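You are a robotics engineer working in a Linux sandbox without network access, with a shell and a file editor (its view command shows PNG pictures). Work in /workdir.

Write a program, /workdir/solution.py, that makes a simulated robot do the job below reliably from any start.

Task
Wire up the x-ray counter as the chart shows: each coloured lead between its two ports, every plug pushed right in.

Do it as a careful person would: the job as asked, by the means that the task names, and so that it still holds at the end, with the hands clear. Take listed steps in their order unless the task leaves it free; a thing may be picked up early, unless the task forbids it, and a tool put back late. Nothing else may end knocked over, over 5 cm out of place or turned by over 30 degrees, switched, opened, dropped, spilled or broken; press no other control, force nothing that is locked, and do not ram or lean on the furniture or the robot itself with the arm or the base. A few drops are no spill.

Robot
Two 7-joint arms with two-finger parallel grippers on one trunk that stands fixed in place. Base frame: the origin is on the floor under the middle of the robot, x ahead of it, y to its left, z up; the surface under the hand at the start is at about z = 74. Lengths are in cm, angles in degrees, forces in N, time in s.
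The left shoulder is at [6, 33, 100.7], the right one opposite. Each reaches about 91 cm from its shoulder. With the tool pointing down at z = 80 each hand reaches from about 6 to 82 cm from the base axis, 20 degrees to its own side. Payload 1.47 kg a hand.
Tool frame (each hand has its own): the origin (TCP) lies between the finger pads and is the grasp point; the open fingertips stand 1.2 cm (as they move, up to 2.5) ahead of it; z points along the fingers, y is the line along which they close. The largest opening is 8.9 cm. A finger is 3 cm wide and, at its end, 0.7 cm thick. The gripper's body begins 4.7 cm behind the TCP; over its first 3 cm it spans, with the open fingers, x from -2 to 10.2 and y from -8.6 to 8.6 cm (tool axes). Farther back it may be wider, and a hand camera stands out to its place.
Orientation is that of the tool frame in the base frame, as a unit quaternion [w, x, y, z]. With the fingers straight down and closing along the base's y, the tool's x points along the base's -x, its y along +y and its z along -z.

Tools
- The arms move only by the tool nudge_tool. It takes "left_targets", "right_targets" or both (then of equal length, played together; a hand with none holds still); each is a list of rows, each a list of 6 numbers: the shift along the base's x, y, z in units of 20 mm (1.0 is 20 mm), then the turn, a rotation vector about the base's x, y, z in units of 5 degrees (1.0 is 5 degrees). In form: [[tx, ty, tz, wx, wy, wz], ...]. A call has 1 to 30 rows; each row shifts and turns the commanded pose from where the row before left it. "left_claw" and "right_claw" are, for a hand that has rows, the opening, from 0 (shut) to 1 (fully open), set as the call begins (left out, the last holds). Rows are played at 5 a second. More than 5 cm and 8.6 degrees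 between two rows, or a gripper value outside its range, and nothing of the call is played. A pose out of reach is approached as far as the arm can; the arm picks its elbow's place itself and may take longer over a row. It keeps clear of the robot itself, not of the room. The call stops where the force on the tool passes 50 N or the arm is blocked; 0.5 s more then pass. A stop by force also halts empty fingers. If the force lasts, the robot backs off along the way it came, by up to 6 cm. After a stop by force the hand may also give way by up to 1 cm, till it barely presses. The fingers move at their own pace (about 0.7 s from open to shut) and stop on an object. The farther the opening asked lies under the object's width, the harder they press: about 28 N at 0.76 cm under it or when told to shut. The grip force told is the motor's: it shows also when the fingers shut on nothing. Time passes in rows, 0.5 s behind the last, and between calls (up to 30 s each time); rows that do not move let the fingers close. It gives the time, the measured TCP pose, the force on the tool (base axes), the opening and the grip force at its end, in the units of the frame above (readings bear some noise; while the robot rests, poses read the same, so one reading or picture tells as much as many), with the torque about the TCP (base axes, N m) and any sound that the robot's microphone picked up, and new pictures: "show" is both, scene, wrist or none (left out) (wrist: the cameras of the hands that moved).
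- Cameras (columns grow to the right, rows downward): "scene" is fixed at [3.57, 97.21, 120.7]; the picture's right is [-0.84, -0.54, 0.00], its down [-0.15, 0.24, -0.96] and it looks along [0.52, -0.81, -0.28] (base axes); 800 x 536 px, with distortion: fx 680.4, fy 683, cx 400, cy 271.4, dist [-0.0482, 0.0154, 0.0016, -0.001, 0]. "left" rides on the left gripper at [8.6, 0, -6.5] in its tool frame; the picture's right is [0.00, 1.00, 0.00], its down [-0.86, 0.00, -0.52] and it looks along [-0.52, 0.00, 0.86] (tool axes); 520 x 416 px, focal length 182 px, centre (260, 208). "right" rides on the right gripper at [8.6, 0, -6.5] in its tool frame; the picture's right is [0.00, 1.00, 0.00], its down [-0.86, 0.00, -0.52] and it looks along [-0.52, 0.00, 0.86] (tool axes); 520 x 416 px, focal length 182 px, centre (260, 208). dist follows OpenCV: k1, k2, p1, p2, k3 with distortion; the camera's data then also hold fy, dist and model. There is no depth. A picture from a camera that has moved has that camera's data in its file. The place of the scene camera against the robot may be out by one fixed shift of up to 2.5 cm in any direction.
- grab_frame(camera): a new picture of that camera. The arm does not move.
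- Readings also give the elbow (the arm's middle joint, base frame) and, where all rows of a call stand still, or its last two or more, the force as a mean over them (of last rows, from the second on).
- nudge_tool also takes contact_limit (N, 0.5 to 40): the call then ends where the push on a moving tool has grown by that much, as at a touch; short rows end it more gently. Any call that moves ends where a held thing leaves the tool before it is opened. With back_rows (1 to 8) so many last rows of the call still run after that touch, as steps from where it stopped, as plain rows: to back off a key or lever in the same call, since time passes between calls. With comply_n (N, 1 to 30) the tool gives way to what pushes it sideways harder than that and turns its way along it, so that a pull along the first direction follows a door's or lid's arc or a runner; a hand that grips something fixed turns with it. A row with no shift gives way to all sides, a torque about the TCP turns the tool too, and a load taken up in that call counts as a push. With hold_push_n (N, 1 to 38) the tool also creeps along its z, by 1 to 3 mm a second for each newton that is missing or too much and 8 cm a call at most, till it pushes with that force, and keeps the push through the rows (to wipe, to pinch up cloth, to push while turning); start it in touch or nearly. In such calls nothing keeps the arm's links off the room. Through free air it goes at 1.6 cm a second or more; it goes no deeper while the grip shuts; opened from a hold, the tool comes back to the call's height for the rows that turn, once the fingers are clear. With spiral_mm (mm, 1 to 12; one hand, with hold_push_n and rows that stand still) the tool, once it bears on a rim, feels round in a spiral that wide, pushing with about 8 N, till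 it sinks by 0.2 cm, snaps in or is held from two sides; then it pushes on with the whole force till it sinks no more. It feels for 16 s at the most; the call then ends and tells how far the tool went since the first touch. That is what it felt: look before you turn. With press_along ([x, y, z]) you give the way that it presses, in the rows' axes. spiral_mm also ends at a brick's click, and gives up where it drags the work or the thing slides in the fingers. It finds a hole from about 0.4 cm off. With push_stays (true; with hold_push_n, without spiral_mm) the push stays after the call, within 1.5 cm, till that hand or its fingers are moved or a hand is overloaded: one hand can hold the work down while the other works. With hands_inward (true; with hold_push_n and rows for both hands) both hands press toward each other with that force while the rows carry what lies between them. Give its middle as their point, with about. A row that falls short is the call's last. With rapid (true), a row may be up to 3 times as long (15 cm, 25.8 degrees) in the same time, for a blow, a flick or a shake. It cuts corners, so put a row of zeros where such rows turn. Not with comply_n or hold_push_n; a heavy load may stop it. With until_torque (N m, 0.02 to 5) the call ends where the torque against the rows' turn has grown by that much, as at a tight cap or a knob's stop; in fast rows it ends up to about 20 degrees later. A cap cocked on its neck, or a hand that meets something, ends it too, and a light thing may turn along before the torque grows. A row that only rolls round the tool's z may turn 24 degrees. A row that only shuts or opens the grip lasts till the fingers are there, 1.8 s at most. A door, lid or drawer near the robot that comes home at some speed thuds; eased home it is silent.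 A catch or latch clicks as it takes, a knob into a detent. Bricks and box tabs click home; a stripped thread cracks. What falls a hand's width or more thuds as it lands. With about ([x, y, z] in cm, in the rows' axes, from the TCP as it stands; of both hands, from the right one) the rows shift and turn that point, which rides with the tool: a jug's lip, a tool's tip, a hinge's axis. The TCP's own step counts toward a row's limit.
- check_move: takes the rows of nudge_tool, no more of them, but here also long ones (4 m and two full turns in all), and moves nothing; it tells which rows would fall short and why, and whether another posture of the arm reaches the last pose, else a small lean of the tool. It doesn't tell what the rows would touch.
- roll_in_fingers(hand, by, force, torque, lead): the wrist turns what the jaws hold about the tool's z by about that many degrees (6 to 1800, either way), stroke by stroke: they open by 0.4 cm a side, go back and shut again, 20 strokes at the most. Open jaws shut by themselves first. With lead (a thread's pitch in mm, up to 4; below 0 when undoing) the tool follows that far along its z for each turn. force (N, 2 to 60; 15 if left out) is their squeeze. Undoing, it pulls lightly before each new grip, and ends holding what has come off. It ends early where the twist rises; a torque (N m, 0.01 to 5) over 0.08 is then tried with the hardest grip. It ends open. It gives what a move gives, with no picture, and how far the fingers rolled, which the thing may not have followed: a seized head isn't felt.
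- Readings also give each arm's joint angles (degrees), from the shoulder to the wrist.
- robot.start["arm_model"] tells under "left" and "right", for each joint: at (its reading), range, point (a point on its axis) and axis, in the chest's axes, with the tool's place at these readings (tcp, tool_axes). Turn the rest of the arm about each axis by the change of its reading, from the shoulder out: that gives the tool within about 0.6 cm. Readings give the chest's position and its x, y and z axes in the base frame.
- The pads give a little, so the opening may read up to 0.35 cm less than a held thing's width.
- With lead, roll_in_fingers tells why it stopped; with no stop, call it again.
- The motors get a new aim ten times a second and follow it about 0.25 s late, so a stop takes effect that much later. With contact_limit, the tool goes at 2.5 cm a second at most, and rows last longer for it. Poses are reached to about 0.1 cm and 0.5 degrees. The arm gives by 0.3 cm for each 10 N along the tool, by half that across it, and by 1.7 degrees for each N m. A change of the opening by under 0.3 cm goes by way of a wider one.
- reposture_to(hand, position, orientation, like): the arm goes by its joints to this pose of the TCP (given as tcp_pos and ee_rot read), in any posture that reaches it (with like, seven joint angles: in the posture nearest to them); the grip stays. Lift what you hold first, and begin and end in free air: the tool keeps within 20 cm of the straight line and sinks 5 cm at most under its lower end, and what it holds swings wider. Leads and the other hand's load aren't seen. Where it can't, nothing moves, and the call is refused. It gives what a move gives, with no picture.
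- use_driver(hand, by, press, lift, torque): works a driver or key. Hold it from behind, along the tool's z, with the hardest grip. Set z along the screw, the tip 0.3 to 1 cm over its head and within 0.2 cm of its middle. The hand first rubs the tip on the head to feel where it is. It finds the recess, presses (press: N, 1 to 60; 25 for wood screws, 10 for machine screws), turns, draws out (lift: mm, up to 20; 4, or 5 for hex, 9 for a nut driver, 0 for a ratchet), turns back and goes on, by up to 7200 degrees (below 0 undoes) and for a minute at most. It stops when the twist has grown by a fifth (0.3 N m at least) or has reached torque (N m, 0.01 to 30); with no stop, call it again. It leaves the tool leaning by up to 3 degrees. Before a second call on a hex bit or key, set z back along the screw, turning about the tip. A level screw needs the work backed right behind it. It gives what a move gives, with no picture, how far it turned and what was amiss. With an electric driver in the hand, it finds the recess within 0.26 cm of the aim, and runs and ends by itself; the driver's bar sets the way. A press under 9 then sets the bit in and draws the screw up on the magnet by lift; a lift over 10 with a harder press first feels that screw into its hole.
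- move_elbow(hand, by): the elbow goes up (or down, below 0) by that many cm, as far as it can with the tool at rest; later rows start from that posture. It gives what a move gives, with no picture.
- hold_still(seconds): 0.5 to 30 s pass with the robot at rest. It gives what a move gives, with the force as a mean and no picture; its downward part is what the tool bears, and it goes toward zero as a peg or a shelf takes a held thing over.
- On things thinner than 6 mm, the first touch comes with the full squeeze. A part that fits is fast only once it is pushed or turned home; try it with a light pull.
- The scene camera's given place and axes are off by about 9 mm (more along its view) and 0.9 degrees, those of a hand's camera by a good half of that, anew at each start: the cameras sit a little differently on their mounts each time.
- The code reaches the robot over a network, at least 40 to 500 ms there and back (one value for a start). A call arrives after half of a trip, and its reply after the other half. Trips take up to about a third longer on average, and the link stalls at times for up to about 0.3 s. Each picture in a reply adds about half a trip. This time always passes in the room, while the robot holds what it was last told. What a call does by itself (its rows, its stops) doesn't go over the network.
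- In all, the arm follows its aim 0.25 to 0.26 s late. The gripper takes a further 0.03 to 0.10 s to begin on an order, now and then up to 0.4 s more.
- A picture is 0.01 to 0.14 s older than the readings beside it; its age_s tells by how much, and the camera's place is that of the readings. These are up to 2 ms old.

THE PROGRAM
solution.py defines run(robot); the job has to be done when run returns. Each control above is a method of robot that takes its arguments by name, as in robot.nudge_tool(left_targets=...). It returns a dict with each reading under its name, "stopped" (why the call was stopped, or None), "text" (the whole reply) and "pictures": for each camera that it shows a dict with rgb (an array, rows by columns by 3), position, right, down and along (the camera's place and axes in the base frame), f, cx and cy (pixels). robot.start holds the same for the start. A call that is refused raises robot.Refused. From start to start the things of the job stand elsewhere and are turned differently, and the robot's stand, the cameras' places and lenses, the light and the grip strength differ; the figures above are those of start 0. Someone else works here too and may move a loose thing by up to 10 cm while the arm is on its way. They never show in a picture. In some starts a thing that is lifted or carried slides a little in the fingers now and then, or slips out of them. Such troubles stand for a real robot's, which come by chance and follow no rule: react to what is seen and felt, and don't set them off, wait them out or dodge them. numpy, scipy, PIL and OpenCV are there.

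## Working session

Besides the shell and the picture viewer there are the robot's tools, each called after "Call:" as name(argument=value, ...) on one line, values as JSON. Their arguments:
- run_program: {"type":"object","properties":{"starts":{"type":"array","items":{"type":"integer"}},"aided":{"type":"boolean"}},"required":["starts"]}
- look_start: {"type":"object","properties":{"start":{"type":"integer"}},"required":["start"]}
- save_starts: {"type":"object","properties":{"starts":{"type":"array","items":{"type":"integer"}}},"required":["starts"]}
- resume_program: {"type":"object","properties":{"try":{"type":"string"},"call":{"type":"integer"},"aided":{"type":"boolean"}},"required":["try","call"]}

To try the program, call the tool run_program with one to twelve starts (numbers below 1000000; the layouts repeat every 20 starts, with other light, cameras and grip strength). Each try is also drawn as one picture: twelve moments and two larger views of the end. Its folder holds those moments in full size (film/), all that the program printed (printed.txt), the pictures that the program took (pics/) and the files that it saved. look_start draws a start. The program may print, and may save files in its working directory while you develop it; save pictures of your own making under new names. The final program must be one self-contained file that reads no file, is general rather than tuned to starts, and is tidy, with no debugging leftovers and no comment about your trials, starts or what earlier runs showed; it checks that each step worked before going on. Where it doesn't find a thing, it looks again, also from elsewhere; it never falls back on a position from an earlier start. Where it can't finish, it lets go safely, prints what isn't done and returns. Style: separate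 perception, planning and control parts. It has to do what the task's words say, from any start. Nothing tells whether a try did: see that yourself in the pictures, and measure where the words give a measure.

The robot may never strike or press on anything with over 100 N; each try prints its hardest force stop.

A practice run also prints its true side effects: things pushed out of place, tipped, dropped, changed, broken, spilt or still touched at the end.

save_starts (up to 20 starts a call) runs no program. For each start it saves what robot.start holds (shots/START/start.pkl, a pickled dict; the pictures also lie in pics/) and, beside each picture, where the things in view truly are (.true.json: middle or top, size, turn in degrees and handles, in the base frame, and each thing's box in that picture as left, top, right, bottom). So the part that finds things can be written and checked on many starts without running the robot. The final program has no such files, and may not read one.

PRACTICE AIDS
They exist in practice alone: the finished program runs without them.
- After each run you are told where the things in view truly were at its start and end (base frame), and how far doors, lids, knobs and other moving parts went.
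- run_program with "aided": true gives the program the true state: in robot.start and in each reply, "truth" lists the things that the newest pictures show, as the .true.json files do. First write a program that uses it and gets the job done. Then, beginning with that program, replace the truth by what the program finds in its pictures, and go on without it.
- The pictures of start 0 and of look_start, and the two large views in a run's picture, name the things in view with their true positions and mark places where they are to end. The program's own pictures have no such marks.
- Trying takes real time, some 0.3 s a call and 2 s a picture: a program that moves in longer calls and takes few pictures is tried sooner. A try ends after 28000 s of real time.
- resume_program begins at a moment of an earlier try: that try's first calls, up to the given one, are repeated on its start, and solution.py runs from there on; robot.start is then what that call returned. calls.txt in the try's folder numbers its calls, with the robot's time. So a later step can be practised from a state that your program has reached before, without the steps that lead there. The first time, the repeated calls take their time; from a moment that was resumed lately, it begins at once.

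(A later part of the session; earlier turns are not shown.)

View /workdir/runs/019_start141/film.png

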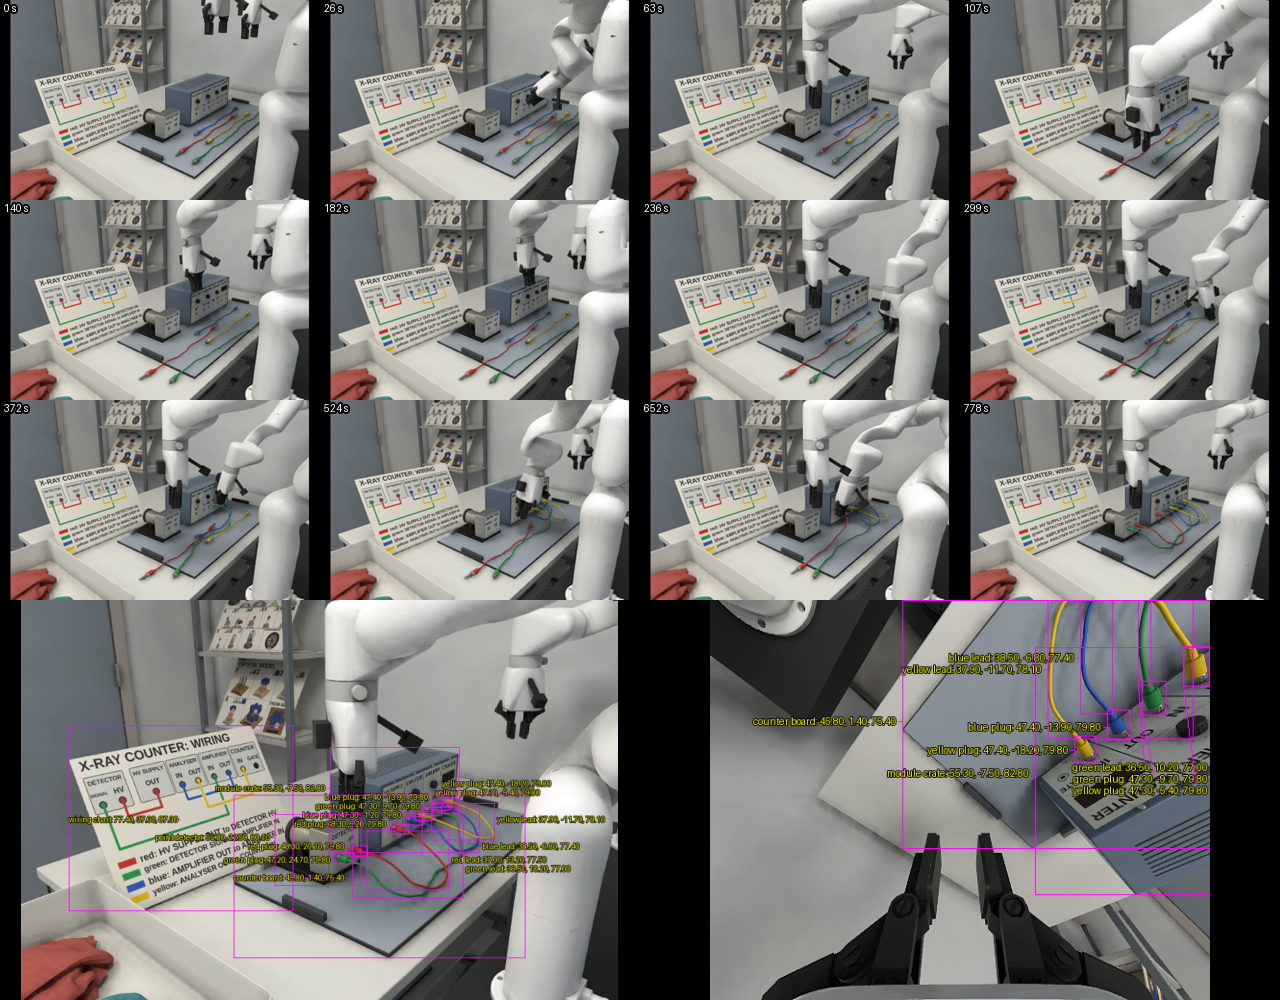

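```bash
cd /workdir && cat > tmp/verify.py <<'EOF'
import sys, re, numpy as np
# each line: start; crate x y yaw; detector x y yaw; 8 plugs x y z (red det, red crate, green det, green crate, blue, blue, yellow, yellow)
EXP = [("d",-7.5,-2.3),("c",-6.9,12.75),("d",-8.5,2.3),("c",-7.9,-2.15),("c",-7.9,6.35),("c",-7.9,-6.35),("c",-7.9,2.15),("c",-7.9,-10.65)]
for line in sys.stdin:
    v = [float(t) for t in line.split()]
    if not v: continue
    s, c, d, pl = int(v[0]), v[1:4], v[4:7], np.array(v[7:]).reshape(8,2)
    out=[]
    for (o,dx,dy),p in zip(EXP,pl):
        u = c if o=="c" else d
        a = np.radians(u[2]+90); R=np.array([[np.cos(a),np.sin(a)],[-np.sin(a),np.cos(a)]])
        l = R@(p-u[:2]); out.append((dx-l[0], l[1]-dy))
    out=np.array(out)
    print(s, "out:", " ".join(f"{x:+.2f}" for x in out[:,0]), "| side max %.2f"%np.abs(out[:,1]).max())
EOF
python tmp/verify.py <<'EOF'
136 60.6 -2.5 -89.5 61.1 27.5 -89 53.6 25.1 53.6 10.2 52.5 29.7 52.7 -4.7 52.6 3.8 52.7 -8.9 52.6 -0.4 52.7 -13.2
137 56.0 -2.0 -90 56.7 28.0 -90 49.2 25.7 49.1 10.8 48.1 30.3 48.1 -4.1 48.1 4.4 48.1 -8.3 48.1 0.2 48.1 -12.6
138 51.0 -12.0 -90 51.8 18.0 -90 44.3 15.7 44.1 0.7 43.2 20.3 43.1 -14.1 43.1 -5.6 43.1 -18.4 43.1 -9.8 43.1 -22.7
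139 56.0 -2.0 -90 56.7 28.0 -90 49.2 25.7 49.1 10.8 48.2 30.3 48.1 -4.1 48.1 4.4 48.1 -8.3 48.1 0.2 48.1 -12.6
140 56.1 -7.3 -88.5 56.1 22.6 -88.4 48.6 20.1 48.9 5.2 47.5 24.6 48.2 -9.7 47.9 -1.2 48.3 -13.9 48.1 -5.4 48.4 -18.2
141 55.3 -7.5 -89.5 55.8 22.5 -89.4 48.3 20.1 48.3 5.2 47.2 24.7 47.3 -9.7 47.3 -1.2 47.4 -13.9 47.3 -5.4 47.4 -18.2
142 51.0 -7.0 -90 51.7 23.0 -90 44.2 20.8 44.0 5.8 43.2 25.4 43.1 -9.1 43.1 -0.6 43.1 -13.3 43.1 -4.8 43.1 -17.6
143 56.0 -7.0 -90 56.6 23.0 -90 49.1 20.7 49.1 5.8 48.1 25.3 48.1 -9.1 48.1 -0.6 48.1 -13.3 48.1 -4.8 48.1 -17.6
144 61.0 -12.0 -90 61.7 18.0 -90 54.2 15.6 54.1 0.8 53.2 20.2 53.1 -14.1 53.1 -5.6 53.1 -18.3 53.1 -9.8 53.1 -22.6
145 56.0 -2.0 -90 56.7 28.0 -90 49.2 25.6 49.1 10.8 48.2 30.2 48.1 -4.1 48.1 4.4 48.1 -8.3 48.1 0.2 48.1 -12.6
146 51.0 -7.0 -90 51.8 23.0 -90 44.3 20.7 44.1 5.8 43.2 25.3 43.1 -9.1 43.1 -0.6 43.1 -13.3 43.1 -4.8 43.1 -17.6
147 53.1 -7.0 -87 52.3 23.1 -87 45.0 20.4 45.6 5.4 43.7 24.9 45.3 -9.5 44.9 -1.0 45.5 -13.7 45.1 -5.2 45.8 -18.0
EOF
```

```text
136 out: +0.04 -0.01 +0.06 +0.02 +0.04 +0.06 +0.08 +0.09 | side max 0.05
137 out: +0.00 -0.00 +0.10 -0.00 -0.00 -0.00 -0.00 -0.00 | side max 0.05
138 out: +0.00 -0.00 +0.10 -0.00 -0.00 -0.00 -0.00 -0.00 | side max 0.05
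139 out: +0.00 -0.00 +0.00 -0.00 -0.00 -0.00 -0.00 -0.00 | side max 0.05
140 out: +0.07 -0.03 +0.04 +0.06 +0.14 +0.07 +0.05 +0.08 | side max 0.07
141 out: +0.02 -0.01 +0.08 +0.12 +0.04 +0.06 +0.08 +0.09 | side max 0.02
142 out: +0.00 +0.10 +0.00 -0.00 -0.00 -0.00 -0.00 -0.00 | side max 0.10
143 out: +0.00 -0.00 +0.00 -0.00 -0.00 -0.00 -0.00 -0.00 | side max 0.05
144 out: +0.00 -0.00 +0.00 -0.00 -0.00 -0.00 -0.00 -0.00 | side max 0.10
145 out: +0.00 -0.00 +0.00 -0.00 -0.00 -0.00 -0.00 -0.00 | side max 0.10
146 out: +0.00 -0.00 +0.10 -0.00 -0.00 -0.00 -0.00 -0.00 | side max 0.05
147 out: -0.07 -0.06 -0.01 +0.02 -0.03 +0.04 -0.01 -0.03 | side max 0.07
```

Call:
run_program(starts=[148,149,150,151,152,153,154,155,156,157,158,159])

```text
start 148: the program ran to its end; ended at 639 s after 233 calls; force stops 0; side effects: none; picture: runs/020_start148/film.png
truly, at the start (base frame, cm): red lead middle [38.7, 8.5, 75.1]; red plug middle [38.1, 29.7, 75.5], turned 2.0 degrees; red plug middle [39.4, -12.8, 75.5], turned 2.0 degrees; green lead middle [31.6, 1.2, 75.1]; green plug middle [30.7, 31.0, 75.5], turned 4.0 degrees; green plug middle [32.5, -28.5, 75.5], turned 2.0 degrees; blue lead middle [42.8, -4.4, 75.1]; blue plug middle [42.3, 13.8, 75.5], turned 2.0 degrees; blue plug middle [43.4, -22.7, 75.5], turned 2.0 degrees; yellow lead middle [35.4, -1.7, 75.1]; yellow plug middle [34.8, 16.6, 75.5], turned -179.0 degrees; yellow plug middle [35.9, -19.9, 75.5], turned 2.0 degrees; module crate middle [55.4, -7.1, 82.8], turned -88.0 degrees; counter board middle [45.8, 1.7, 75.4], turned -88.0 degrees; point detector middle [55.1, 22.9, 80.1], turned -88.0 degrees
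truly, at the end (base frame, cm): red lead middle [36.9, 13.1, 77.8]; red plug middle [48.0, 20.5, 79.8], turned -89.0 degrees; red plug middle [48.3, 5.5, 79.8], turned -88.0 degrees; green lead middle [35.4, 9.5, 76.9]; green plug middle [46.8, 25.0, 79.8], turned -89.0 degrees; green plug middle [47.7, -9.4, 79.8], turned -109.0 degrees; blue lead middle [38.7, -6.6, 77.3]; blue plug middle [47.4, -0.9, 79.8], turned -85.0 degrees; blue plug middle [47.8, -13.6, 79.8], turned 97.0 degrees; yellow lead middle [38.7, -10.9, 77.7]; yellow plug middle [47.6, -5.1, 79.8], turned -87.0 degrees; yellow plug middle [47.9, -17.9, 79.8], turned 95.0 degrees; point detector middle [55.4, 23.0, 80.1], turned -88.0 degrees; module crate middle [55.5, -7.1, 82.8], turned -88.0 degrees; counter board middle [45.9, 1.7, 75.4], turned -88.0 degrees; wiring chart middle [77.4, 38.7, 87.3], turned -88.0 degrees
Done: all four leads are right in their ports.

start 149: the program ran to its end; ended at 620 s after 241 calls; force stops 0; side effects: none; picture: runs/020_start149/film.png
truly, at the start (base frame, cm): red lead middle [44.0, 18.2, 75.1]; red plug middle [43.7, 39.5, 75.5], turned 1.0 degrees; red plug middle [44.3, -3.1, 75.5], turned 1.0 degrees; green lead middle [36.7, 11.1, 75.1]; green plug middle [36.3, 40.8, 75.5], turned 3.0 degrees; green plug middle [37.1, -18.7, 75.5], turned 1.0 degrees; blue lead middle [47.9, 5.2, 75.1]; blue plug middle [47.7, 23.5, 75.5], turned 1.0 degrees; blue plug middle [48.2, -13.1, 75.5], turned 1.0 degrees; yellow lead middle [40.5, 8.1, 75.1]; yellow plug middle [40.2, 26.4, 75.5], turned -180.0 degrees; yellow plug middle [40.7, -10.2, 75.5], turned 1.0 degrees; module crate middle [60.4, 2.4, 82.8], turned -89.0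 degrees
truly, at the end (base frame, cm): red lead middle [42.1, 22.8, 78.0]; red plug middle [53.3, 30.0, 79.8], turned 93.0 degrees; red plug middle [53.4, 15.0, 79.8], turned -89.0 degrees; green lead middle [40.5, 19.2, 76.8]; green plug middle [52.2, 34.6, 79.8], turned -84.0 degrees; green plug middle [52.6, 0.1, 79.8], turned 97.0 degrees; blue lead middle [43.6, 3.1, 77.3]; blue plug middle [52.5, 8.6, 79.8], turned -85.0 degrees; blue plug middle [52.7, -4.1, 79.8], turned 96.0 degrees; yellow lead middle [43.6, -1.2, 77.7]; yellow plug middle [52.6, 4.4, 79.8], turned -88.0 degrees; yellow plug middle [52.7, -8.4, 79.8], turned 96.0 degrees; point detector middle [60.8, 32.4, 80.1], turned -89.0 degrees; module crate middle [60.5, 2.4, 82.8], turned -89.0 degrees; counter board middle [51.0, 11.3, 75.4], turned -89.0 degrees
Done: all four leads are right in their ports.

start 150: the program ran to its end; ended at 721 s after 266 calls; force stops 0; side effects: none; picture: runs/020_start150/film.png
truly, at the start (base frame, cm): red lead middle [34.7, 9.0, 75.1]; red plug middle [34.7, 30.3, 75.5], turned 0.0 degrees; red plug middle [34.7, -12.3, 75.5], turned 0.0 degrees; green lead middle [27.3, 2.0, 75.1]; green plug middle [27.3, 31.8, 75.5], turned 1.0 degrees; green plug middle [27.3, -27.8, 75.5], turned 0.0 degrees; blue lead middle [38.4, -4.0, 75.1]; blue plug middle [38.4, 14.3, 75.5], turned 0.0 degrees; blue plug middle [38.4, -22.3, 75.5], turned 0.0 degrees; yellow lead middle [31.0, -1.0, 75.1]; yellow plug middle [31.0, 17.3, 75.5], turned 180.0 degrees; yellow plug middle [31.0, -19.3, 75.5], turned 0.0 degrees; module crate middle [50.9, -7.0, 82.8], turned -90.0 degrees; point detector middle [51.5, 23.0, 80.1], turned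 -90.0 degrees; counter board middle [41.5, 2.0, 75.4], turned -90.0 degrees
truly, at the end (base frame, cm): red lead middle [33.1, 14.5, 77.7]; red plug middle [44.2, 21.0, 79.8], turned 91.0 degrees; red plug middle [44.1, 5.7, 79.8], turned -87.0 degrees; green lead middle [31.8, 10.2, 77.0]; green plug middle [43.2, 25.6, 79.9], turned -108.0 degrees; green plug middle [43.1, -9.1, 79.8], turned 101.0 degrees; blue lead middle [34.1, -6.2, 77.3]; blue plug middle [43.1, -0.6, 79.8], turned -89.0 degrees; blue plug middle [43.1, -13.4, 79.7], turned 113.0 degrees; yellow lead middle [34.0, -10.5, 77.7]; yellow plug middle [43.1, -4.8, 79.8], turned -89.0 degrees; yellow plug middle [43.1, -17.7, 79.8], turned 97.0 degrees; point detector middle [51.7, 23.1, 80.1], turned -91.0 degrees; module crate middle [51.0, -7.0, 82.8], turned -90.0 degrees; counter board middle [41.6, 2.0, 75.4], turned -90.0 degrees
Trying again: the red plug is not where it was.
Done: all four leads are right in their ports.

start 151: the program ran to its end; ended at 647 s after 238 calls; force stops 0; side effects: none; picture: runs/020_start151/film.png
truly, at the start (base frame, cm): red lead middle [44.5, 8.3, 75.1]; red plug middle [44.6, 29.6, 75.5], turned 0.0 degrees; red plug middle [44.5, -13.0, 75.5], turned 0.0 degrees; green lead middle [37.1, 1.3, 75.1]; green plug middle [37.2, 31.1, 75.5], turned 2.0 degrees; green plug middle [37.0, -28.4, 75.5], turned 0.0 degrees; blue lead middle [48.2, -4.7, 75.1]; blue plug middle [48.2, 13.6, 75.5], turned 0.0 degrees; blue plug middle [48.1, -23.0, 75.5], turned 0.0 degrees; yellow lead middle [40.8, -1.7, 75.1]; yellow plug middle [40.8, 16.6, 75.5], turned 179.0 degrees; yellow plug middle [40.8, -20.0, 75.5], turned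 0.0 degrees; module crate middle [60.7, -7.7, 82.8], turned -90.0 degrees
truly, at the end (base frame, cm): red lead middle [42.7, 12.9, 77.9]; red plug middle [54.1, 19.9, 79.8], turned -90.0 degrees; red plug middle [53.9, 5.0, 79.8], turned -90.0 degrees; green lead middle [41.1, 9.3, 76.9]; green plug middle [53.1, 24.5, 79.8], turned -88.0 degrees; green plug middle [52.9, -9.8, 79.8], turned -141.0 degrees; blue lead middle [43.9, -7.0, 77.4]; blue plug middle [52.9, -1.3, 79.8], turned -92.0 degrees; blue plug middle [52.8, -14.1, 79.8], turned 104.0 degrees; yellow lead middle [43.7, -11.2, 78.1]; yellow plug middle [52.9, -5.5, 79.8], turned -91.0 degrees; yellow plug middle [52.8, -18.4, 79.8], turned -90.0 degrees; point detector middle [61.6, 22.3, 80.1], turned -90.0 degrees; module crate middle [60.8, -7.7, 82.8], turned -90.0 degrees; counter board middle [51.4, 1.3, 75.4], turned -90.0 degrees
Trying again: the red plug is not where it was.
Done: all four leads are right in their ports.

start 152: the program ran to its end; ended at 592 s after 221 calls; force stops 0; side effects: none; picture: runs/020_start152/film.png
truly, at the start (base frame, cm): red lead middle [34.7, 9.0, 75.1]; red plug middle [34.7, 30.3, 75.5], turned 0.0 degrees; red plug middle [34.7, -12.3, 75.5], turned 0.0 degrees; green lead middle [27.3, 2.0, 75.1]; green plug middle [27.3, 31.8, 75.5], turned 1.0 degrees; green plug middle [27.3, -27.8, 75.5], turned 0.0 degrees; blue lead middle [38.4, -4.0, 75.1]; blue plug middle [38.4, 14.3, 75.5], turned 0.0 degrees; blue plug middle [38.4, -22.3, 75.5], turned 0.0 degrees; yellow lead middle [31.0, -1.0, 75.1]; yellow plug middle [31.0, 17.3, 75.5], turned 180.0 degrees; yellow plug middle [31.0, -19.3, 75.5], turned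 0.0 degrees; module crate middle [50.9, -7.0, 82.8], turned -90.0 degrees; point detector middle [51.5, 23.0, 80.1], turned -90.0 degrees; counter board middle [41.5, 2.0, 75.4], turned -90.0 degrees
truly, at the end (base frame, cm): red lead middle [32.9, 13.7, 77.9]; red plug middle [44.1, 20.7, 79.8], turned 90.0 degrees; red plug middle [44.0, 5.8, 79.8], turned -89.0 degrees; green lead middle [31.5, 10.3, 77.0]; green plug middle [43.1, 25.3, 79.9], turned -105.0 degrees; green plug middle [43.1, -9.1, 79.8], turned -120.0 degrees; blue lead middle [34.1, -6.2, 77.3]; blue plug middle [43.1, -0.6, 79.8], turned -90.0 degrees; blue plug middle [43.1, -13.3, 79.8], turned 93.0 degrees; yellow lead middle [34.0, -10.4, 77.7]; yellow plug middle [43.1, -4.8, 79.8], turned -90.0 degrees; yellow plug middle [43.1, -17.6, 79.8], turned -128.0 degrees; point detector middle [51.6, 23.0, 80.1], turned -90.0 degrees; module crate middle [51.0, -7.0, 82.8], turned -90.0 degrees; counter board middle [41.6, 2.0, 75.4], turned -90.0 degrees
Done: all four leads are right in their ports.

start 153: the program ran to its end; ended at 694 s after 260 calls; force stops 0; side effects: none; picture: runs/020_start153/film.png
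truly, at the start (base frame, cm): red lead middle [39.7, 4.0, 75.1]; red plug middle [39.7, 25.3, 75.5], turned 0.0 degrees; red plug middle [39.7, -17.3, 75.5], turned 0.0 degrees; green lead middle [32.3, -3.0, 75.1]; green plug middle [32.3, 26.8, 75.5], turned 1.0 degrees; green plug middle [32.3, -32.8, 75.5], turned 0.0 degrees; blue lead middle [43.4, -9.0, 75.1]; blue plug middle [43.4, 9.3, 75.5], turned 0.0 degrees; blue plug middle [43.4, -27.3, 75.5], turned 0.0 degrees; yellow lead middle [36.0, -6.0, 75.1]; yellow plug middle [36.0, 12.3, 75.5], turned 180.0 degrees; yellow plug middle [36.0, -24.3, 75.5], turned 0.0 degrees; module crate middle [55.9, -12.0, 82.8], turned -90.0 degrees; point detector middle [56.5, 18.0, 80.1], turned -90.0 degrees; counter board middle [46.5, -3.0, 75.4], turned -90.0 degrees
truly, at the end (base frame, cm): red lead middle [38.0, 9.5, 77.7]; red plug middle [49.3, 15.7, 79.8], turned -90.0 degrees; red plug middle [49.1, 0.8, 79.8], turned -90.0 degrees; green lead middle [37.0, 5.6, 76.8]; green plug middle [48.2, 20.3, 79.8], turned -87.0 degrees; green plug middle [48.1, -14.1, 79.8], turned -99.0 degrees; blue lead middle [39.1, -11.3, 77.3]; blue plug middle [48.1, -5.6, 79.8], turned -91.0 degrees; blue plug middle [48.1, -18.3, 79.8], turned 95.0 degrees; yellow lead middle [39.1, -15.2, 77.6]; yellow plug middle [48.1, -9.8, 79.8], turned -87.0 degrees; yellow plug middle [48.1, -22.6, 79.7], turned 99.0 degrees; point detector middle [56.8, 18.0, 80.1], turned -90.0 degrees; module crate middle [56.0, -12.0, 82.8], turned -90.0 degrees; counter board middle [46.6, -3.0, 75.4], turned -90.0 degrees
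Trying again: the blue plug has slid in the fingers.
Done: all four leads are right in their ports.

start 154: the program ran to its end; ended at 653 s after 251 calls; force stops 0; side effects: none; picture: runs/020_start154/film.png
truly, at the start (base frame, cm): red lead middle [34.4, 8.4, 75.1]; red plug middle [34.2, 29.7, 75.5], turned 1.0 degrees; red plug middle [34.6, -12.9, 75.5], turned 1.0 degrees; green lead middle [27.1, 1.3, 75.1]; green plug middle [26.7, 31.1, 75.5], turned 2.0 degrees; green plug middle [27.4, -28.5, 75.5], turned 1.0 degrees; blue lead middle [38.2, -4.6, 75.1]; blue plug middle [38.0, 13.7, 75.5], turned 1.0 degrees; blue plug middle [38.4, -22.9, 75.5], turned 1.0 degrees; yellow lead middle [30.8, -1.7, 75.1]; yellow plug middle [30.6, 16.6, 75.5], turned -180.0 degrees; yellow plug middle [31.0, -19.9, 75.5], turned 1.0 degrees; module crate middle [50.8, -7.5, 82.8], turned -89.0 degrees; point detector middle [51.0, 22.6, 80.1], turned -89.0 degrees; counter board middle [41.3, 1.4, 75.4], turned -89.0 degrees
truly, at the end (base frame, cm): red lead middle [32.6, 13.4, 77.5]; red plug middle [43.9, 20.2, 79.8], turned -90.0 degrees; red plug middle [43.8, 5.2, 79.8], turned -90.0 degrees; green lead middle [31.5, 9.6, 76.8]; green plug middle [42.8, 24.8, 79.8], turned -74.0 degrees; green plug middle [43.0, -9.7, 79.8], turned 98.0 degrees; blue lead middle [34.1, -6.3, 77.3]; blue plug middle [42.9, -1.2, 79.8], turned -88.0 degrees; blue plug middle [43.0, -13.9, 79.8], turned 101.0 degrees; yellow lead middle [33.9, -11.1, 77.6]; yellow plug middle [42.9, -5.4, 79.8], turned -87.0 degrees; yellow plug middle [43.1, -18.2, 79.8], turned 108.0 degrees; point detector middle [51.3, 22.6, 80.1], turned -89.0 degrees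; module crate middle [50.9, -7.5, 82.8], turned -89.0 degrees; counter board middle [41.4, 1.4, 75.4], turned -89.0 degrees
Trying again: the red plug is not where it was.
Done: all four leads are right in their ports.

start 155: the program ran to its end; ended at 684 s after 237 calls; force stops 0; side effects: none; picture: runs/020_start155/film.png
truly, at the start (base frame, cm): red lead middle [34.7, 9.0, 75.1]; red plug middle [34.7, 30.3, 75.5], turned 0.0 degrees; red plug middle [34.7, -12.3, 75.5], turned 0.0 degrees; green lead middle [27.3, 2.0, 75.1]; green plug middle [27.3, 31.8, 75.5], turned 1.0 degrees; green plug middle [27.3, -27.8, 75.5], turned 0.0 degrees; blue lead middle [38.4, -4.0, 75.1]; blue plug middle [38.4, 14.3, 75.5], turned 0.0 degrees; blue plug middle [38.4, -22.3, 75.5], turned 0.0 degrees; yellow lead middle [31.0, -1.0, 75.1]; yellow plug middle [31.0, 17.3, 75.5], turned 180.0 degrees; yellow plug middle [31.0, -19.3, 75.5], turned 0.0 degrees; module crate middle [50.9, -7.0, 82.8], turned -90.0 degrees; point detector middle [51.5, 23.0, 80.1], turned -90.0 degrees; counter board middle [41.5, 2.0, 75.4], turned -90.0 degrees
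truly, at the end (base frame, cm): red lead middle [32.9, 13.7, 78.0]; red plug middle [44.1, 20.7, 79.8], turned -99.0 degrees; red plug middle [44.1, 5.8, 79.8], turned -90.0 degrees; green lead middle [31.3, 10.2, 77.0]; green plug middle [43.1, 25.3, 79.9], turned -102.0 degrees; green plug middle [43.1, -9.1, 79.8], turned 130.0 degrees; blue lead middle [34.1, -6.1, 77.3]; blue plug middle [43.1, -0.6, 79.8], turned -86.0 degrees; blue plug middle [43.1, -13.3, 79.8], turned 93.0 degrees; yellow lead middle [34.0, -10.3, 77.7]; yellow plug middle [43.1, -4.8, 79.8], turned -88.0 degrees; yellow plug middle [43.1, -17.6, 79.8], turned -127.0 degrees; point detector middle [51.6, 23.0, 80.1], turned -90.0 degrees; module crate middle [51.0, -7.0, 82.8], turned -90.0 degrees; counter board middle [41.6, 2.0, 75.4], turned -90.0 degrees
Done: all four leads are right in their ports.

start 156: the program ran to its end; ended at 712 s after 278 calls; force stops 0; side effects: none; picture: runs/020_start156/film.png
truly, at the start (base frame, cm): red lead middle [44.1, 13.4, 75.1]; red plug middle [44.0, 34.7, 75.5], turned 1.0 degrees; red plug middle [44.3, -7.9, 75.5], turned 1.0 degrees; green lead middle [36.8, 6.4, 75.1]; green plug middle [36.6, 36.1, 75.5], turned 2.0 degrees; green plug middle [37.0, -23.4, 75.5], turned 1.0 degrees; blue lead middle [47.9, 0.4, 75.1]; blue plug middle [47.8, 18.7, 75.5], turned 1.0 degrees; blue plug middle [48.1, -17.8, 75.5], turned 1.0 degrees; yellow lead middle [40.5, 3.4, 75.1]; yellow plug middle [40.4, 21.7, 75.5], turned -180.0 degrees; yellow plug middle [40.6, -14.9, 75.5], turned 1.0 degrees; module crate middle [60.4, -2.5, 82.8], turned -90.0 degrees; counter board middle [51.0, 6.5, 75.4], turned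 -90.0 degrees; point detector middle [60.8, 27.5, 80.1], turned -90.0 degrees
truly, at the end (base frame, cm): red lead middle [42.5, 18.8, 77.4]; red plug middle [53.6, 25.1, 79.8], turned -89.0 degrees; red plug middle [53.6, 10.2, 79.8], turned -91.0 degrees; green lead middle [41.6, 15.7, 77.0]; green plug middle [52.5, 29.7, 79.8], turned -91.0 degrees; green plug middle [52.7, -4.6, 79.7], turned -88.0 degrees; blue lead middle [43.7, -1.8, 77.3]; blue plug middle [52.6, 3.8, 79.8], turned -89.0 degrees; blue plug middle [52.7, -8.9, 79.8], turned 103.0 degrees; yellow lead middle [44.0, -5.5, 77.5]; yellow plug middle [52.7, -0.4, 79.8], turned -89.0 degrees; yellow plug middle [52.7, -13.2, 79.8], turned 96.0 degrees; point detector middle [61.1, 27.5, 80.1], turned -89.0 degrees; module crate middle [60.6, -2.5, 82.8], turned -90.0 degrees; counter board middle [51.1, 6.5, 75.4], turned -90.0 degrees
Trying again: the blue plug has slid in the fingers.
Done: all four leads are right in their ports.

start 157: the program ran to its end; ended at 730 s after 267 calls; force stops 0; side effects: none; picture: runs/020_start157/film.png
truly, at the start (base frame, cm): red lead middle [39.7, 14.0, 75.1]; red plug middle [39.7, 35.3, 75.5], turned 0.0 degrees; red plug middle [39.7, -7.3, 75.5], turned 0.0 degrees; green lead middle [32.3, 7.0, 75.1]; green plug middle [32.3, 36.8, 75.5], turned 1.0 degrees; green plug middle [32.3, -22.8, 75.5], turned 0.0 degrees; blue lead middle [43.4, 1.0, 75.1]; blue plug middle [43.4, 19.3, 75.5], turned 0.0 degrees; blue plug middle [43.4, -17.3, 75.5], turned 0.0 degrees; yellow lead middle [36.0, 4.0, 75.1]; yellow plug middle [36.0, 22.3, 75.5], turned 180.0 degrees; yellow plug middle [36.0, -14.3, 75.5], turned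 0.0 degrees; module crate middle [55.9, -2.0, 82.8], turned -90.0 degrees; counter board middle [46.5, 7.0, 75.4], turned -90.0 degrees; point detector middle [56.5, 28.0, 80.1], turned -90.0 degrees
truly, at the end (base frame, cm): red lead middle [41.1, 21.1, 77.8]; red plug middle [49.3, 25.7, 79.8], turned -86.0 degrees; red plug middle [49.1, 10.8, 79.8], turned -89.0 degrees; green lead middle [36.0, 14.7, 76.8]; green plug middle [48.2, 30.3, 79.8], turned -88.0 degrees; green plug middle [48.1, -4.1, 79.8], turned 148.0 degrees; blue lead middle [39.3, -0.8, 77.3]; blue plug middle [48.1, 4.4, 79.8], turned -89.0 degrees; blue plug middle [48.1, -8.3, 79.8], turned 101.0 degrees; yellow lead middle [39.0, -5.4, 77.7]; yellow plug middle [48.1, 0.2, 79.8], turned -89.0 degrees; yellow plug middle [48.1, -12.6, 79.8], turned 163.0 degrees; point detector middle [56.8, 28.0, 80.1], turned -90.0 degrees; module crate middle [56.0, -2.0, 82.8], turned -90.0 degrees; counter board middle [46.6, 7.0, 75.4], turned -90.0 degrees
Trying again: the red plug is not where it was.
Done: all four leads are right in their ports.

start 158: the program ran to its end; ended at 616 s after 229 calls; force stops 0; side effects: none; picture: runs/020_start158/film.png
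truly, at the start (base frame, cm): red lead middle [34.7, 4.0, 75.1]; red plug middle [34.7, 25.3, 75.5], turned 0.0 degrees; red plug middle [34.7, -17.3, 75.5], turned 0.0 degrees; green lead middle [27.3, -3.0, 75.1]; green plug middle [27.3, 26.8, 75.5], turned 1.0 degrees; green plug middle [27.3, -32.8, 75.5], turned 0.0 degrees; blue lead middle [38.4, -9.0, 75.1]; blue plug middle [38.4, 9.3, 75.5], turned 0.0 degrees; blue plug middle [38.4, -27.3, 75.5], turned 0.0 degrees; yellow lead middle [31.0, -6.0, 75.1]; yellow plug middle [31.0, 12.3, 75.5], turned 180.0 degrees; yellow plug middle [31.0, -24.3, 75.5], turned 0.0 degrees; module crate middle [50.9, -12.0, 82.8], turned -90.0 degrees; point detector middle [51.5, 18.0, 80.1], turned -90.0 degrees
truly, at the end (base frame, cm): red lead middle [33.0, 8.7, 77.9]; red plug middle [44.3, 15.7, 79.8], turned 91.0 degrees; red plug middle [44.1, 0.7, 79.8], turned -89.0 degrees; green lead middle [31.6, 5.2, 76.9]; green plug middle [43.2, 20.3, 79.8], turned -100.0 degrees; green plug middle [43.1, -14.1, 79.8], turned 109.0 degrees; blue lead middle [34.3, -10.7, 77.3]; blue plug middle [43.1, -5.6, 79.8], turned -89.0 degrees; blue plug middle [43.1, -18.4, 79.8], turned 98.0 degrees; yellow lead middle [34.0, -15.4, 77.6]; yellow plug middle [43.1, -9.8, 79.8], turned -90.0 degrees; yellow plug middle [43.1, -22.7, 79.8], turned 123.0 degrees; point detector middle [51.8, 18.0, 80.1], turned -90.0 degrees; module crate middle [51.0, -12.0, 82.8], turned -90.0 degrees; counter board middle [41.6, -3.0, 75.4], turned -90.0 degrees
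Done: all four leads are right in their ports.

start 159: the program ran to its end; ended at 696 s after 270 calls; force stops 0; side effects: none; picture: runs/020_start159/film.png
truly, at the start (base frame, cm): red lead middle [39.7, 14.0, 75.1]; red plug middle [39.7, 35.3, 75.5], turned 0.0 degrees; red plug middle [39.7, -7.3, 75.5], turned 0.0 degrees; green lead middle [32.3, 7.0, 75.1]; green plug middle [32.3, 36.8, 75.5], turned 1.0 degrees; green plug middle [32.3, -22.8, 75.5], turned 0.0 degrees; blue lead middle [43.4, 1.0, 75.1]; blue plug middle [43.4, 19.3, 75.5], turned 0.0 degrees; blue plug middle [43.4, -17.3, 75.5], turned 0.0 degrees; yellow lead middle [36.0, 4.0, 75.1]; yellow plug middle [36.0, 22.3, 75.5], turned 180.0 degrees; yellow plug middle [36.0, -14.3, 75.5], turned 0.0 degrees; module crate middle [55.9, -2.0, 82.8], turned -90.0 degrees; point detector middle [56.5, 28.0, 80.1], turned -90.0 degrees
truly, at the end (base frame, cm): red lead middle [37.9, 18.9, 77.8]; red plug middle [49.1, 25.7, 79.8], turned 90.0 degrees; red plug middle [49.1, 10.8, 79.8], turned 89.0 degrees; green lead middle [36.6, 15.1, 76.9]; green plug middle [48.1, 30.3, 79.8], turned -95.0 degrees; green plug middle [48.1, -4.1, 79.8], turned 114.0 degrees; blue lead middle [39.1, -1.2, 77.4]; blue plug middle [48.1, 4.4, 79.8], turned -88.0 degrees; blue plug middle [48.1, -8.3, 79.8], turned 94.0 degrees; yellow lead middle [39.0, -5.4, 77.6]; yellow plug middle [48.1, 0.2, 79.8], turned -80.0 degrees; yellow plug middle [48.1, -12.7, 79.8], turned 94.0 degrees; point detector middle [56.6, 28.0, 80.1], turned -90.0 degrees; module crate middle [56.0, -2.0, 82.8], turned -90.0 degrees; counter board middle [46.6, 7.0, 75.4], turned -90.0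 degrees
Trying again: the red plug is not where it was.
Trying again: the fingers met something beside the red plug.
Trying again: the fingers met something beside the red plug.
Done: all four leads are right in their ports.
```

```bash
cd /workdir && python tmp/verify.py <<'EOF'
148 55.5 -7.1 -88.3 55.4 23.0 -88 48.0 20.5 48.3 5.5 46.8 25.0 47.7 -9.4 47.4 -0.9 47.8 -13.6 47.6 -5.1 47.9 -17.9
149 60.5 2.4 -89.2 60.8 32.4 -89 53.3 30.0 53.4 15.0 52.2 34.6 52.6 0.1 52.5 8.6 52.7 -4.1 52.6 4.4 52.7 -8.4
150 51.0 -7.0 -90 51.7 23.1 -91 44.2 21.0 44.1 5.7 43.2 25.6 43.1 -9.1 43.1 -0.6 43.1 -13.4 43.1 -4.8 43.1 -17.7
151 60.8 -7.7 -90.1 61.6 22.3 -90 54.1 19.9 53.9 5.0 53.1 24.5 52.9 -9.8 52.9 -1.3 52.8 -14.1 52.9 -5.5 52.8 -18.4
152 51.0 -7.0 -90 51.6 23.0 -90 44.1 20.7 44.0 5.8 43.1 25.3 43.1 -9.1 43.1 -0.6 43.1 -13.3 43.1 -4.8 43.1 -17.6
153 56.0 -12.0 -90 56.8 18.0 -90 49.3 15.7 49.1 0.8 48.2 20.3 48.1 -14.1 48.1 -5.6 48.1 -18.3 48.1 -9.8 48.1 -22.6
154 50.9 -7.5 -89.4 51.3 22.6 -89.3 43.9 20.2 43.8 5.2 42.8 24.8 43.0 -9.7 42.9 -1.2 43.0 -13.9 42.9 -5.4 43.1 -18.2
155 51.0 -7.0 -90 51.6 23.0 -90 44.1 20.7 44.1 5.8 43.1 25.3 43.1 -9.1 43.1 -0.6 43.1 -13.3 43.1 -4.8 43.1 -17.6
156 60.6 -2.5 -89.6 61.1 27.5 -89.4 53.6 25.1 53.6 10.2 52.5 29.7 52.7 -4.6 52.6 3.8 52.7 -8.9 52.7 -0.4 52.7 -13.2
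157 56.0 -2.0 -90 56.8 28.0 -90 49.3 25.7 49.1 10.8 48.2 30.3 48.1 -4.1 48.1 4.4 48.1 -8.3 48.1 0.2 48.1 -12.6
158 51.0 -12.0 -90 51.8 18.0 -90 44.3 15.7 44.1 0.7 43.2 20.3 43.1 -14.1 43.1 -5.6 43.1 -18.4 43.1 -9.8 43.1 -22.7
159 56.0 -2.0 -90 56.6 28.0 -90 49.1 25.7 49.1 10.8 48.1 30.3 48.1 -4.1 48.1 4.4 48.1 -8.3 48.1 0.2 48.1 -12.7
EOF
cmp solution.py runs/020_start159/solution.py && echo same; grep -nE "open\(|pickle|truth|\.save|imwrite|start [0-9]|run [0-9]|trial|TODO|debug" solution.py; grep -n "^import\|^from" solution.py; grep -n "print(" solution.py; grep -n "#" solution.py | grep -v "# ---" | cut -c1-170
```

```text
148 out: -0.02 -0.08 +0.02 -0.04 +0.01 -0.01 -0.06 +0.02 | side max 0.09
149 out: +0.04 +0.02 +0.06 +0.03 +0.01 -0.01 -0.03 +0.05 | side max 0.05
150 out: -0.04 -0.00 +0.04 -0.00 -0.00 -0.00 -0.00 -0.00 | side max 0.07
151 out: +0.00 +0.02 +0.00 -0.00 +0.01 +0.09 +0.00 +0.08 | side max 0.10
152 out: +0.00 +0.10 +0.00 -0.00 -0.00 -0.00 -0.00 -0.00 | side max 0.05
153 out: +0.00 -0.00 +0.10 -0.00 -0.00 -0.00 -0.00 -0.00 | side max 0.05
154 out: -0.07 +0.07 -0.03 +0.02 +0.03 +0.07 +0.08 +0.01 | side max 0.03
155 out: +0.00 -0.00 +0.00 -0.00 -0.00 -0.00 -0.00 -0.00 | side max 0.05
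156 out: +0.02 +0.01 +0.08 +0.01 +0.06 +0.04 -0.01 +0.07 | side max 0.11
157 out: +0.00 -0.00 +0.10 -0.00 -0.00 -0.00 -0.00 -0.00 | side max 0.05
158 out: +0.00 -0.00 +0.10 -0.00 -0.00 -0.00 -0.00 -0.00 | side max 0.05
159 out: +0.00 -0.00 +0.00 -0.00 -0.00 -0.00 -0.00 -0.00 | side max 0.05
same
6:import functools
7:import itertools
8:from collections import Counter
9:from dataclasses import dataclass, replace
11:import cv2
12:import numpy as np
13:from scipy import ndimage
14:from scipy.optimize import least_squares
15:from scipy.spatial import ConvexHull
16:from scipy.spatial.transform import Rotation
1774:                print(f"Looking again: {trouble}.")
2131:            print(f"Letting go: {trouble}.")
2152:                print(f"Trying again: {trouble}.")
2163:                print(f"The {arm.hand} hand is not parked: {trouble}.")
2168:            print("Not done: no lead is plugged in.")
2170:            print("Done: all four leads are right in their ports.")
2172:            print(f"Not done: the {colour} lead is not right in {port}.")
2180:        print(f"Giving up: {trouble}.")
19:# Equipment and geometry
29:# Each unit has a frame at the middle of its front panel's foot: x into the panel, y to the left.
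30:# The ports are listed from left to right, as on the chart, with their unit and their y.
43:BOARD_X, BOARD_Y = (-21.5, 15.5), (-28.0, 46.0)  # in the crate's frame
44:DETECTOR_Y = 30.0  # where on the board the search for the detector begins
46:# Boxes (x range, y range, z range) in each unit's frame: its housing first, then knobs, foot, handles.
53:NEAR_WALL = ((-60, 40), (-70, -43), (0, 80))  # in the crate's frame
54:TRUNK = ((-20, 12), (-24, 24), (0, 135))  # in the base frame
56:# A plug has its origin on its axis at the shoulder, which meets the panel when it is right in.
58:COLLAR_END, BARREL_END, BOOT_END = 0.8, 2.8, 4.0  # distances behind the shoulder
265:# Perception: cameras
338:# Perception: board, sockets and calibration
507:# Perception: plugs
510:# Typical (log red/green, log blue/green) of each lead, counted from that of the board.
512:# Profiles (distance behind the shoulder, radius) of a plug's barrel, boot and cable as they show.
517:SWELL = 0.3  # pixels by which blur widens a coloured outline
766:# Perception: the chart
769:# The chart draws the ports as a row of dots, each in its lead's colour. Their places along the row:
817:# Planning: the arm's posture
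820:WRIST_LENGTH = 24.7  # from the TCP back to where the wrist bends
821:ELBOW_RANGE = (7.0, 55.0)  # out from the robot's middle
932:# Planning: room for the hand
935:TRAVEL_HEIGHT = 10.5  # of the TCP over the board: the fingers then pass over every lead
936:NARROW = 2.5  # the opening with which an empty hand travels
1038:# Planning: where to look from
1099:# Planning: grasps
1103:LEAST_BITE = 0.12  # with less, the shutting fingers ride up over the barrel
1105:GRASP_ROLLS = (0, 3, 5, 8, 12, 17, 22, -5, -12, -20)  # above 0: leaning away from the panels
1107:SLIM = 2.0  # the least opening that passes round a plug
1115:    slant: np.ndarray  # level shift of the way down for each cm that the fingers are above the plug
1116:    parting: tuple  # if other leads lie close by: where the fingers land shut, and where they open
1348:# Planning: the order of the work
1351:# Along the crate's y: where each hand can pick a plug up, and where it can push one in.
1454:# Control: one arm
1458:ASTRIDE = 0.85  # the opening that clears a plug's boot, but not its barrel
1459:PLUG_HELD, CABLE_HELD = (1.15, 1.5), (0.05, 0.8)  # what the opening reads
1460:ARM_STIFFNESS = 20.0  # N per cm, toward the panel
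1461:ARM_SAG = 0.25  # cm that the hand would sink for each cm of push toward the panel
1623:# Control: what is known of the leads
1626:RIGHT_IN = 0.3  # a plug that shows farther out of its socket than this is pressed again
1634:        self.wiring = {}  # colour: its two ports, the left one first
1635:        self.gaps = {}  # port with a plug in it: how far that plug last showed from right in
1636:        self.fast = set()  # ports whose plugs are known to be right in
1638:        self.fumbles = Counter()  # by colour: failed grasps since the lead was last moved
1639:        self.attempts, self.rakes = Counter(), Counter()  # by port
1696:# Control: the job
1706:        self.troubles = (Hitch, robot.Refused, ValueError)  # the last: a fit that breaks down on a poor picture
1708:        self.arm = self.arms["left"]  # the one at work
1712:    # Moving about
1760:    # Looking
1855:    # Handling a lead
1999:    # Plugging in
2006:        allowed = 0.14 + 0.04 * self.progress.attempts[port]  # a picture may mislead, and the pin can be felt in
2086:    # The whole job
```

View /workdir/runs/020_start159/film.png

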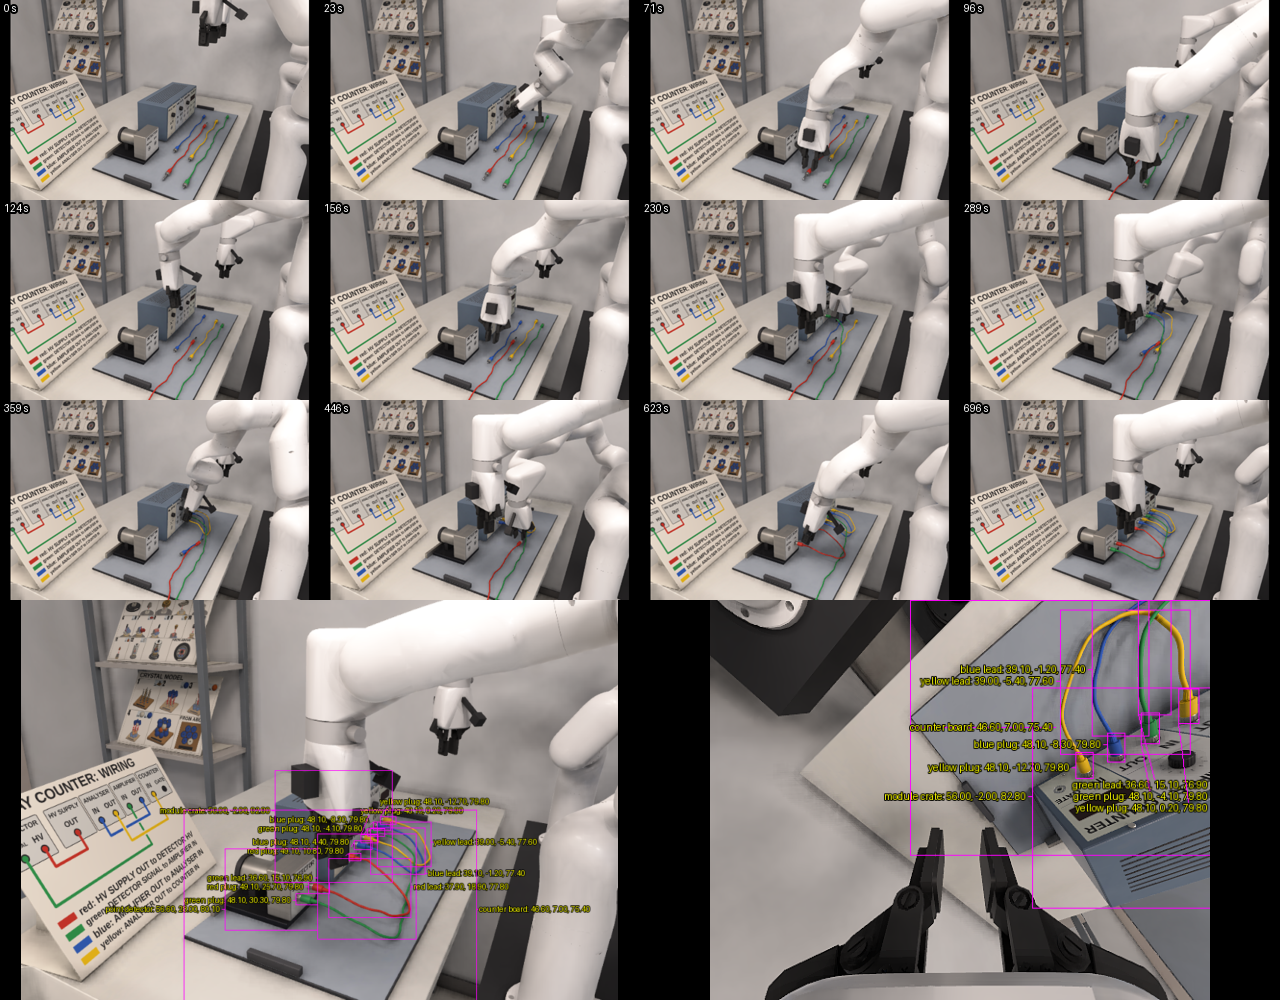

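```bash
cd /workdir && sed -n 1,62p solution.py && grep -niE "earlier|practice|aided|tried|showed|hack|workaround" solution.py; python - <<'EOF'
import ast,re
src=open('solution.py').read(); t=ast.parse(src)
names=set()
for n in ast.walk(t):
    if isinstance(n,(ast.FunctionDef,ast.ClassDef)): names.add(n.name)
for n in t.body:
    if isinstance(n,ast.Assign):
        for x in ast.walk(n.targets[0]):
            if isinstance(x,ast.Name): names.add(x.id)
print("unused:",[k for k in names if len(re.findall(r'\b'+k+r'\b',src))<2 and k!='run' and not k.startswith('__')])
EOF
grep -h "Trying again" runs/019_*/printed.txt runs/020_*/printed.txt | sort | uniq -c; grep -l "Trying again" runs/019_*/printed.txt runs/020_*/printed.txt | wc -l
```

```text
"""Wires up the x-ray counter: each coloured lead between the two ports that the chart joins.

Lengths are in cm, angles in degrees, forces in N. The file has four parts: the sizes of the
equipment and some geometry, perception, planning, and control.
"""
import functools
import itertools
from collections import Counter
from dataclasses import dataclass, replace

import cv2
import numpy as np
from scipy import ndimage
from scipy.optimize import least_squares
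from scipy.spatial import ConvexHull
from scipy.spatial.transform import Rotation

# ----------------------------------------------------------------------------------------------
# Equipment and geometry
# ----------------------------------------------------------------------------------------------

HANDS = ("left", "right")
SIDE = {"left": 1.0, "right": -1.0}
COLOURS = ("red", "green", "blue", "yellow")

TABLE_Z = 74.0
BOARD_THICKNESS = 0.8

# Each unit has a frame at the middle of its front panel's foot: x into the panel, y to the left.
# The ports are listed from left to right, as on the chart, with their unit and their y.
PORTS = {
    "DETECTOR SIGNAL": ("detector", 2.3),
    "DETECTOR HV": ("detector", -2.3),
    "HV SUPPLY OUT": ("crate", 12.75),
    "ANALYSER IN": ("crate", 6.35),
    "ANALYSER OUT": ("crate", 2.15),
    "AMPLIFIER IN": ("crate", -2.15),
    "AMPLIFIER OUT": ("crate", -6.35),
    "COUNTER IN": ("crate", -10.65),
    "COUNTER GATE": ("crate", -14.85),
}
PORT_HEIGHT = 5.0
BOARD_X, BOARD_Y = (-21.5, 15.5), (-28.0, 46.0)  # in the crate's frame
DETECTOR_Y = 30.0  # where on the board the search for the detector begins

# Boxes (x range, y range, z range) in each unit's frame: its housing first, then knobs, foot, handles.
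SOLIDS = {
    "crate": [((0, 14), (-18, 18), (0, 16)),
              *(((-1.2, 0), (y - 1.1, y + 1.1), (9.9, 12.1)) for y in (12.75, 4.25, -4.25)),
              *(((-8.2, 2.2), (y - 0.8, y + 0.8), (0, 2.0)) for y in (44.5, -26.5))],
    "detector": [((0, 13), (-4.5, 4.5), (0, 10.6)), ((-1, 13), (-6, 6), (0, 1.0))],
}
NEAR_WALL = ((-60, 40), (-70, -43), (0, 80))  # in the crate's frame
TRUNK = ((-20, 12), (-24, 24), (0, 135))  # in the base frame

# A plug has its origin on its axis at the shoulder, which meets the panel when it is right in.
PLUG_RADIUS = 0.7
COLLAR_END, BARREL_END, BOOT_END = 0.8, 2.8, 4.0  # distances behind the shoulder
CABLE_RADIUS = 0.225
PIN_LENGTH = {"red": 3.0, "green": 1.0, "blue": 1.0, "yellow": 1.0}

UP = np.array([0.0, 0.0, 1.0])
1635:        self.gaps = {}  # port with a plug in it: how far that plug last showed from right in
unused: []
      3 Trying again: the blue plug has slid in the fingers.
      3 Trying again: the fingers met something beside the red plug.
      8 Trying again: the red plug is not where it was.
      1 Trying again: there is no room to grasp the green plug.
11
```

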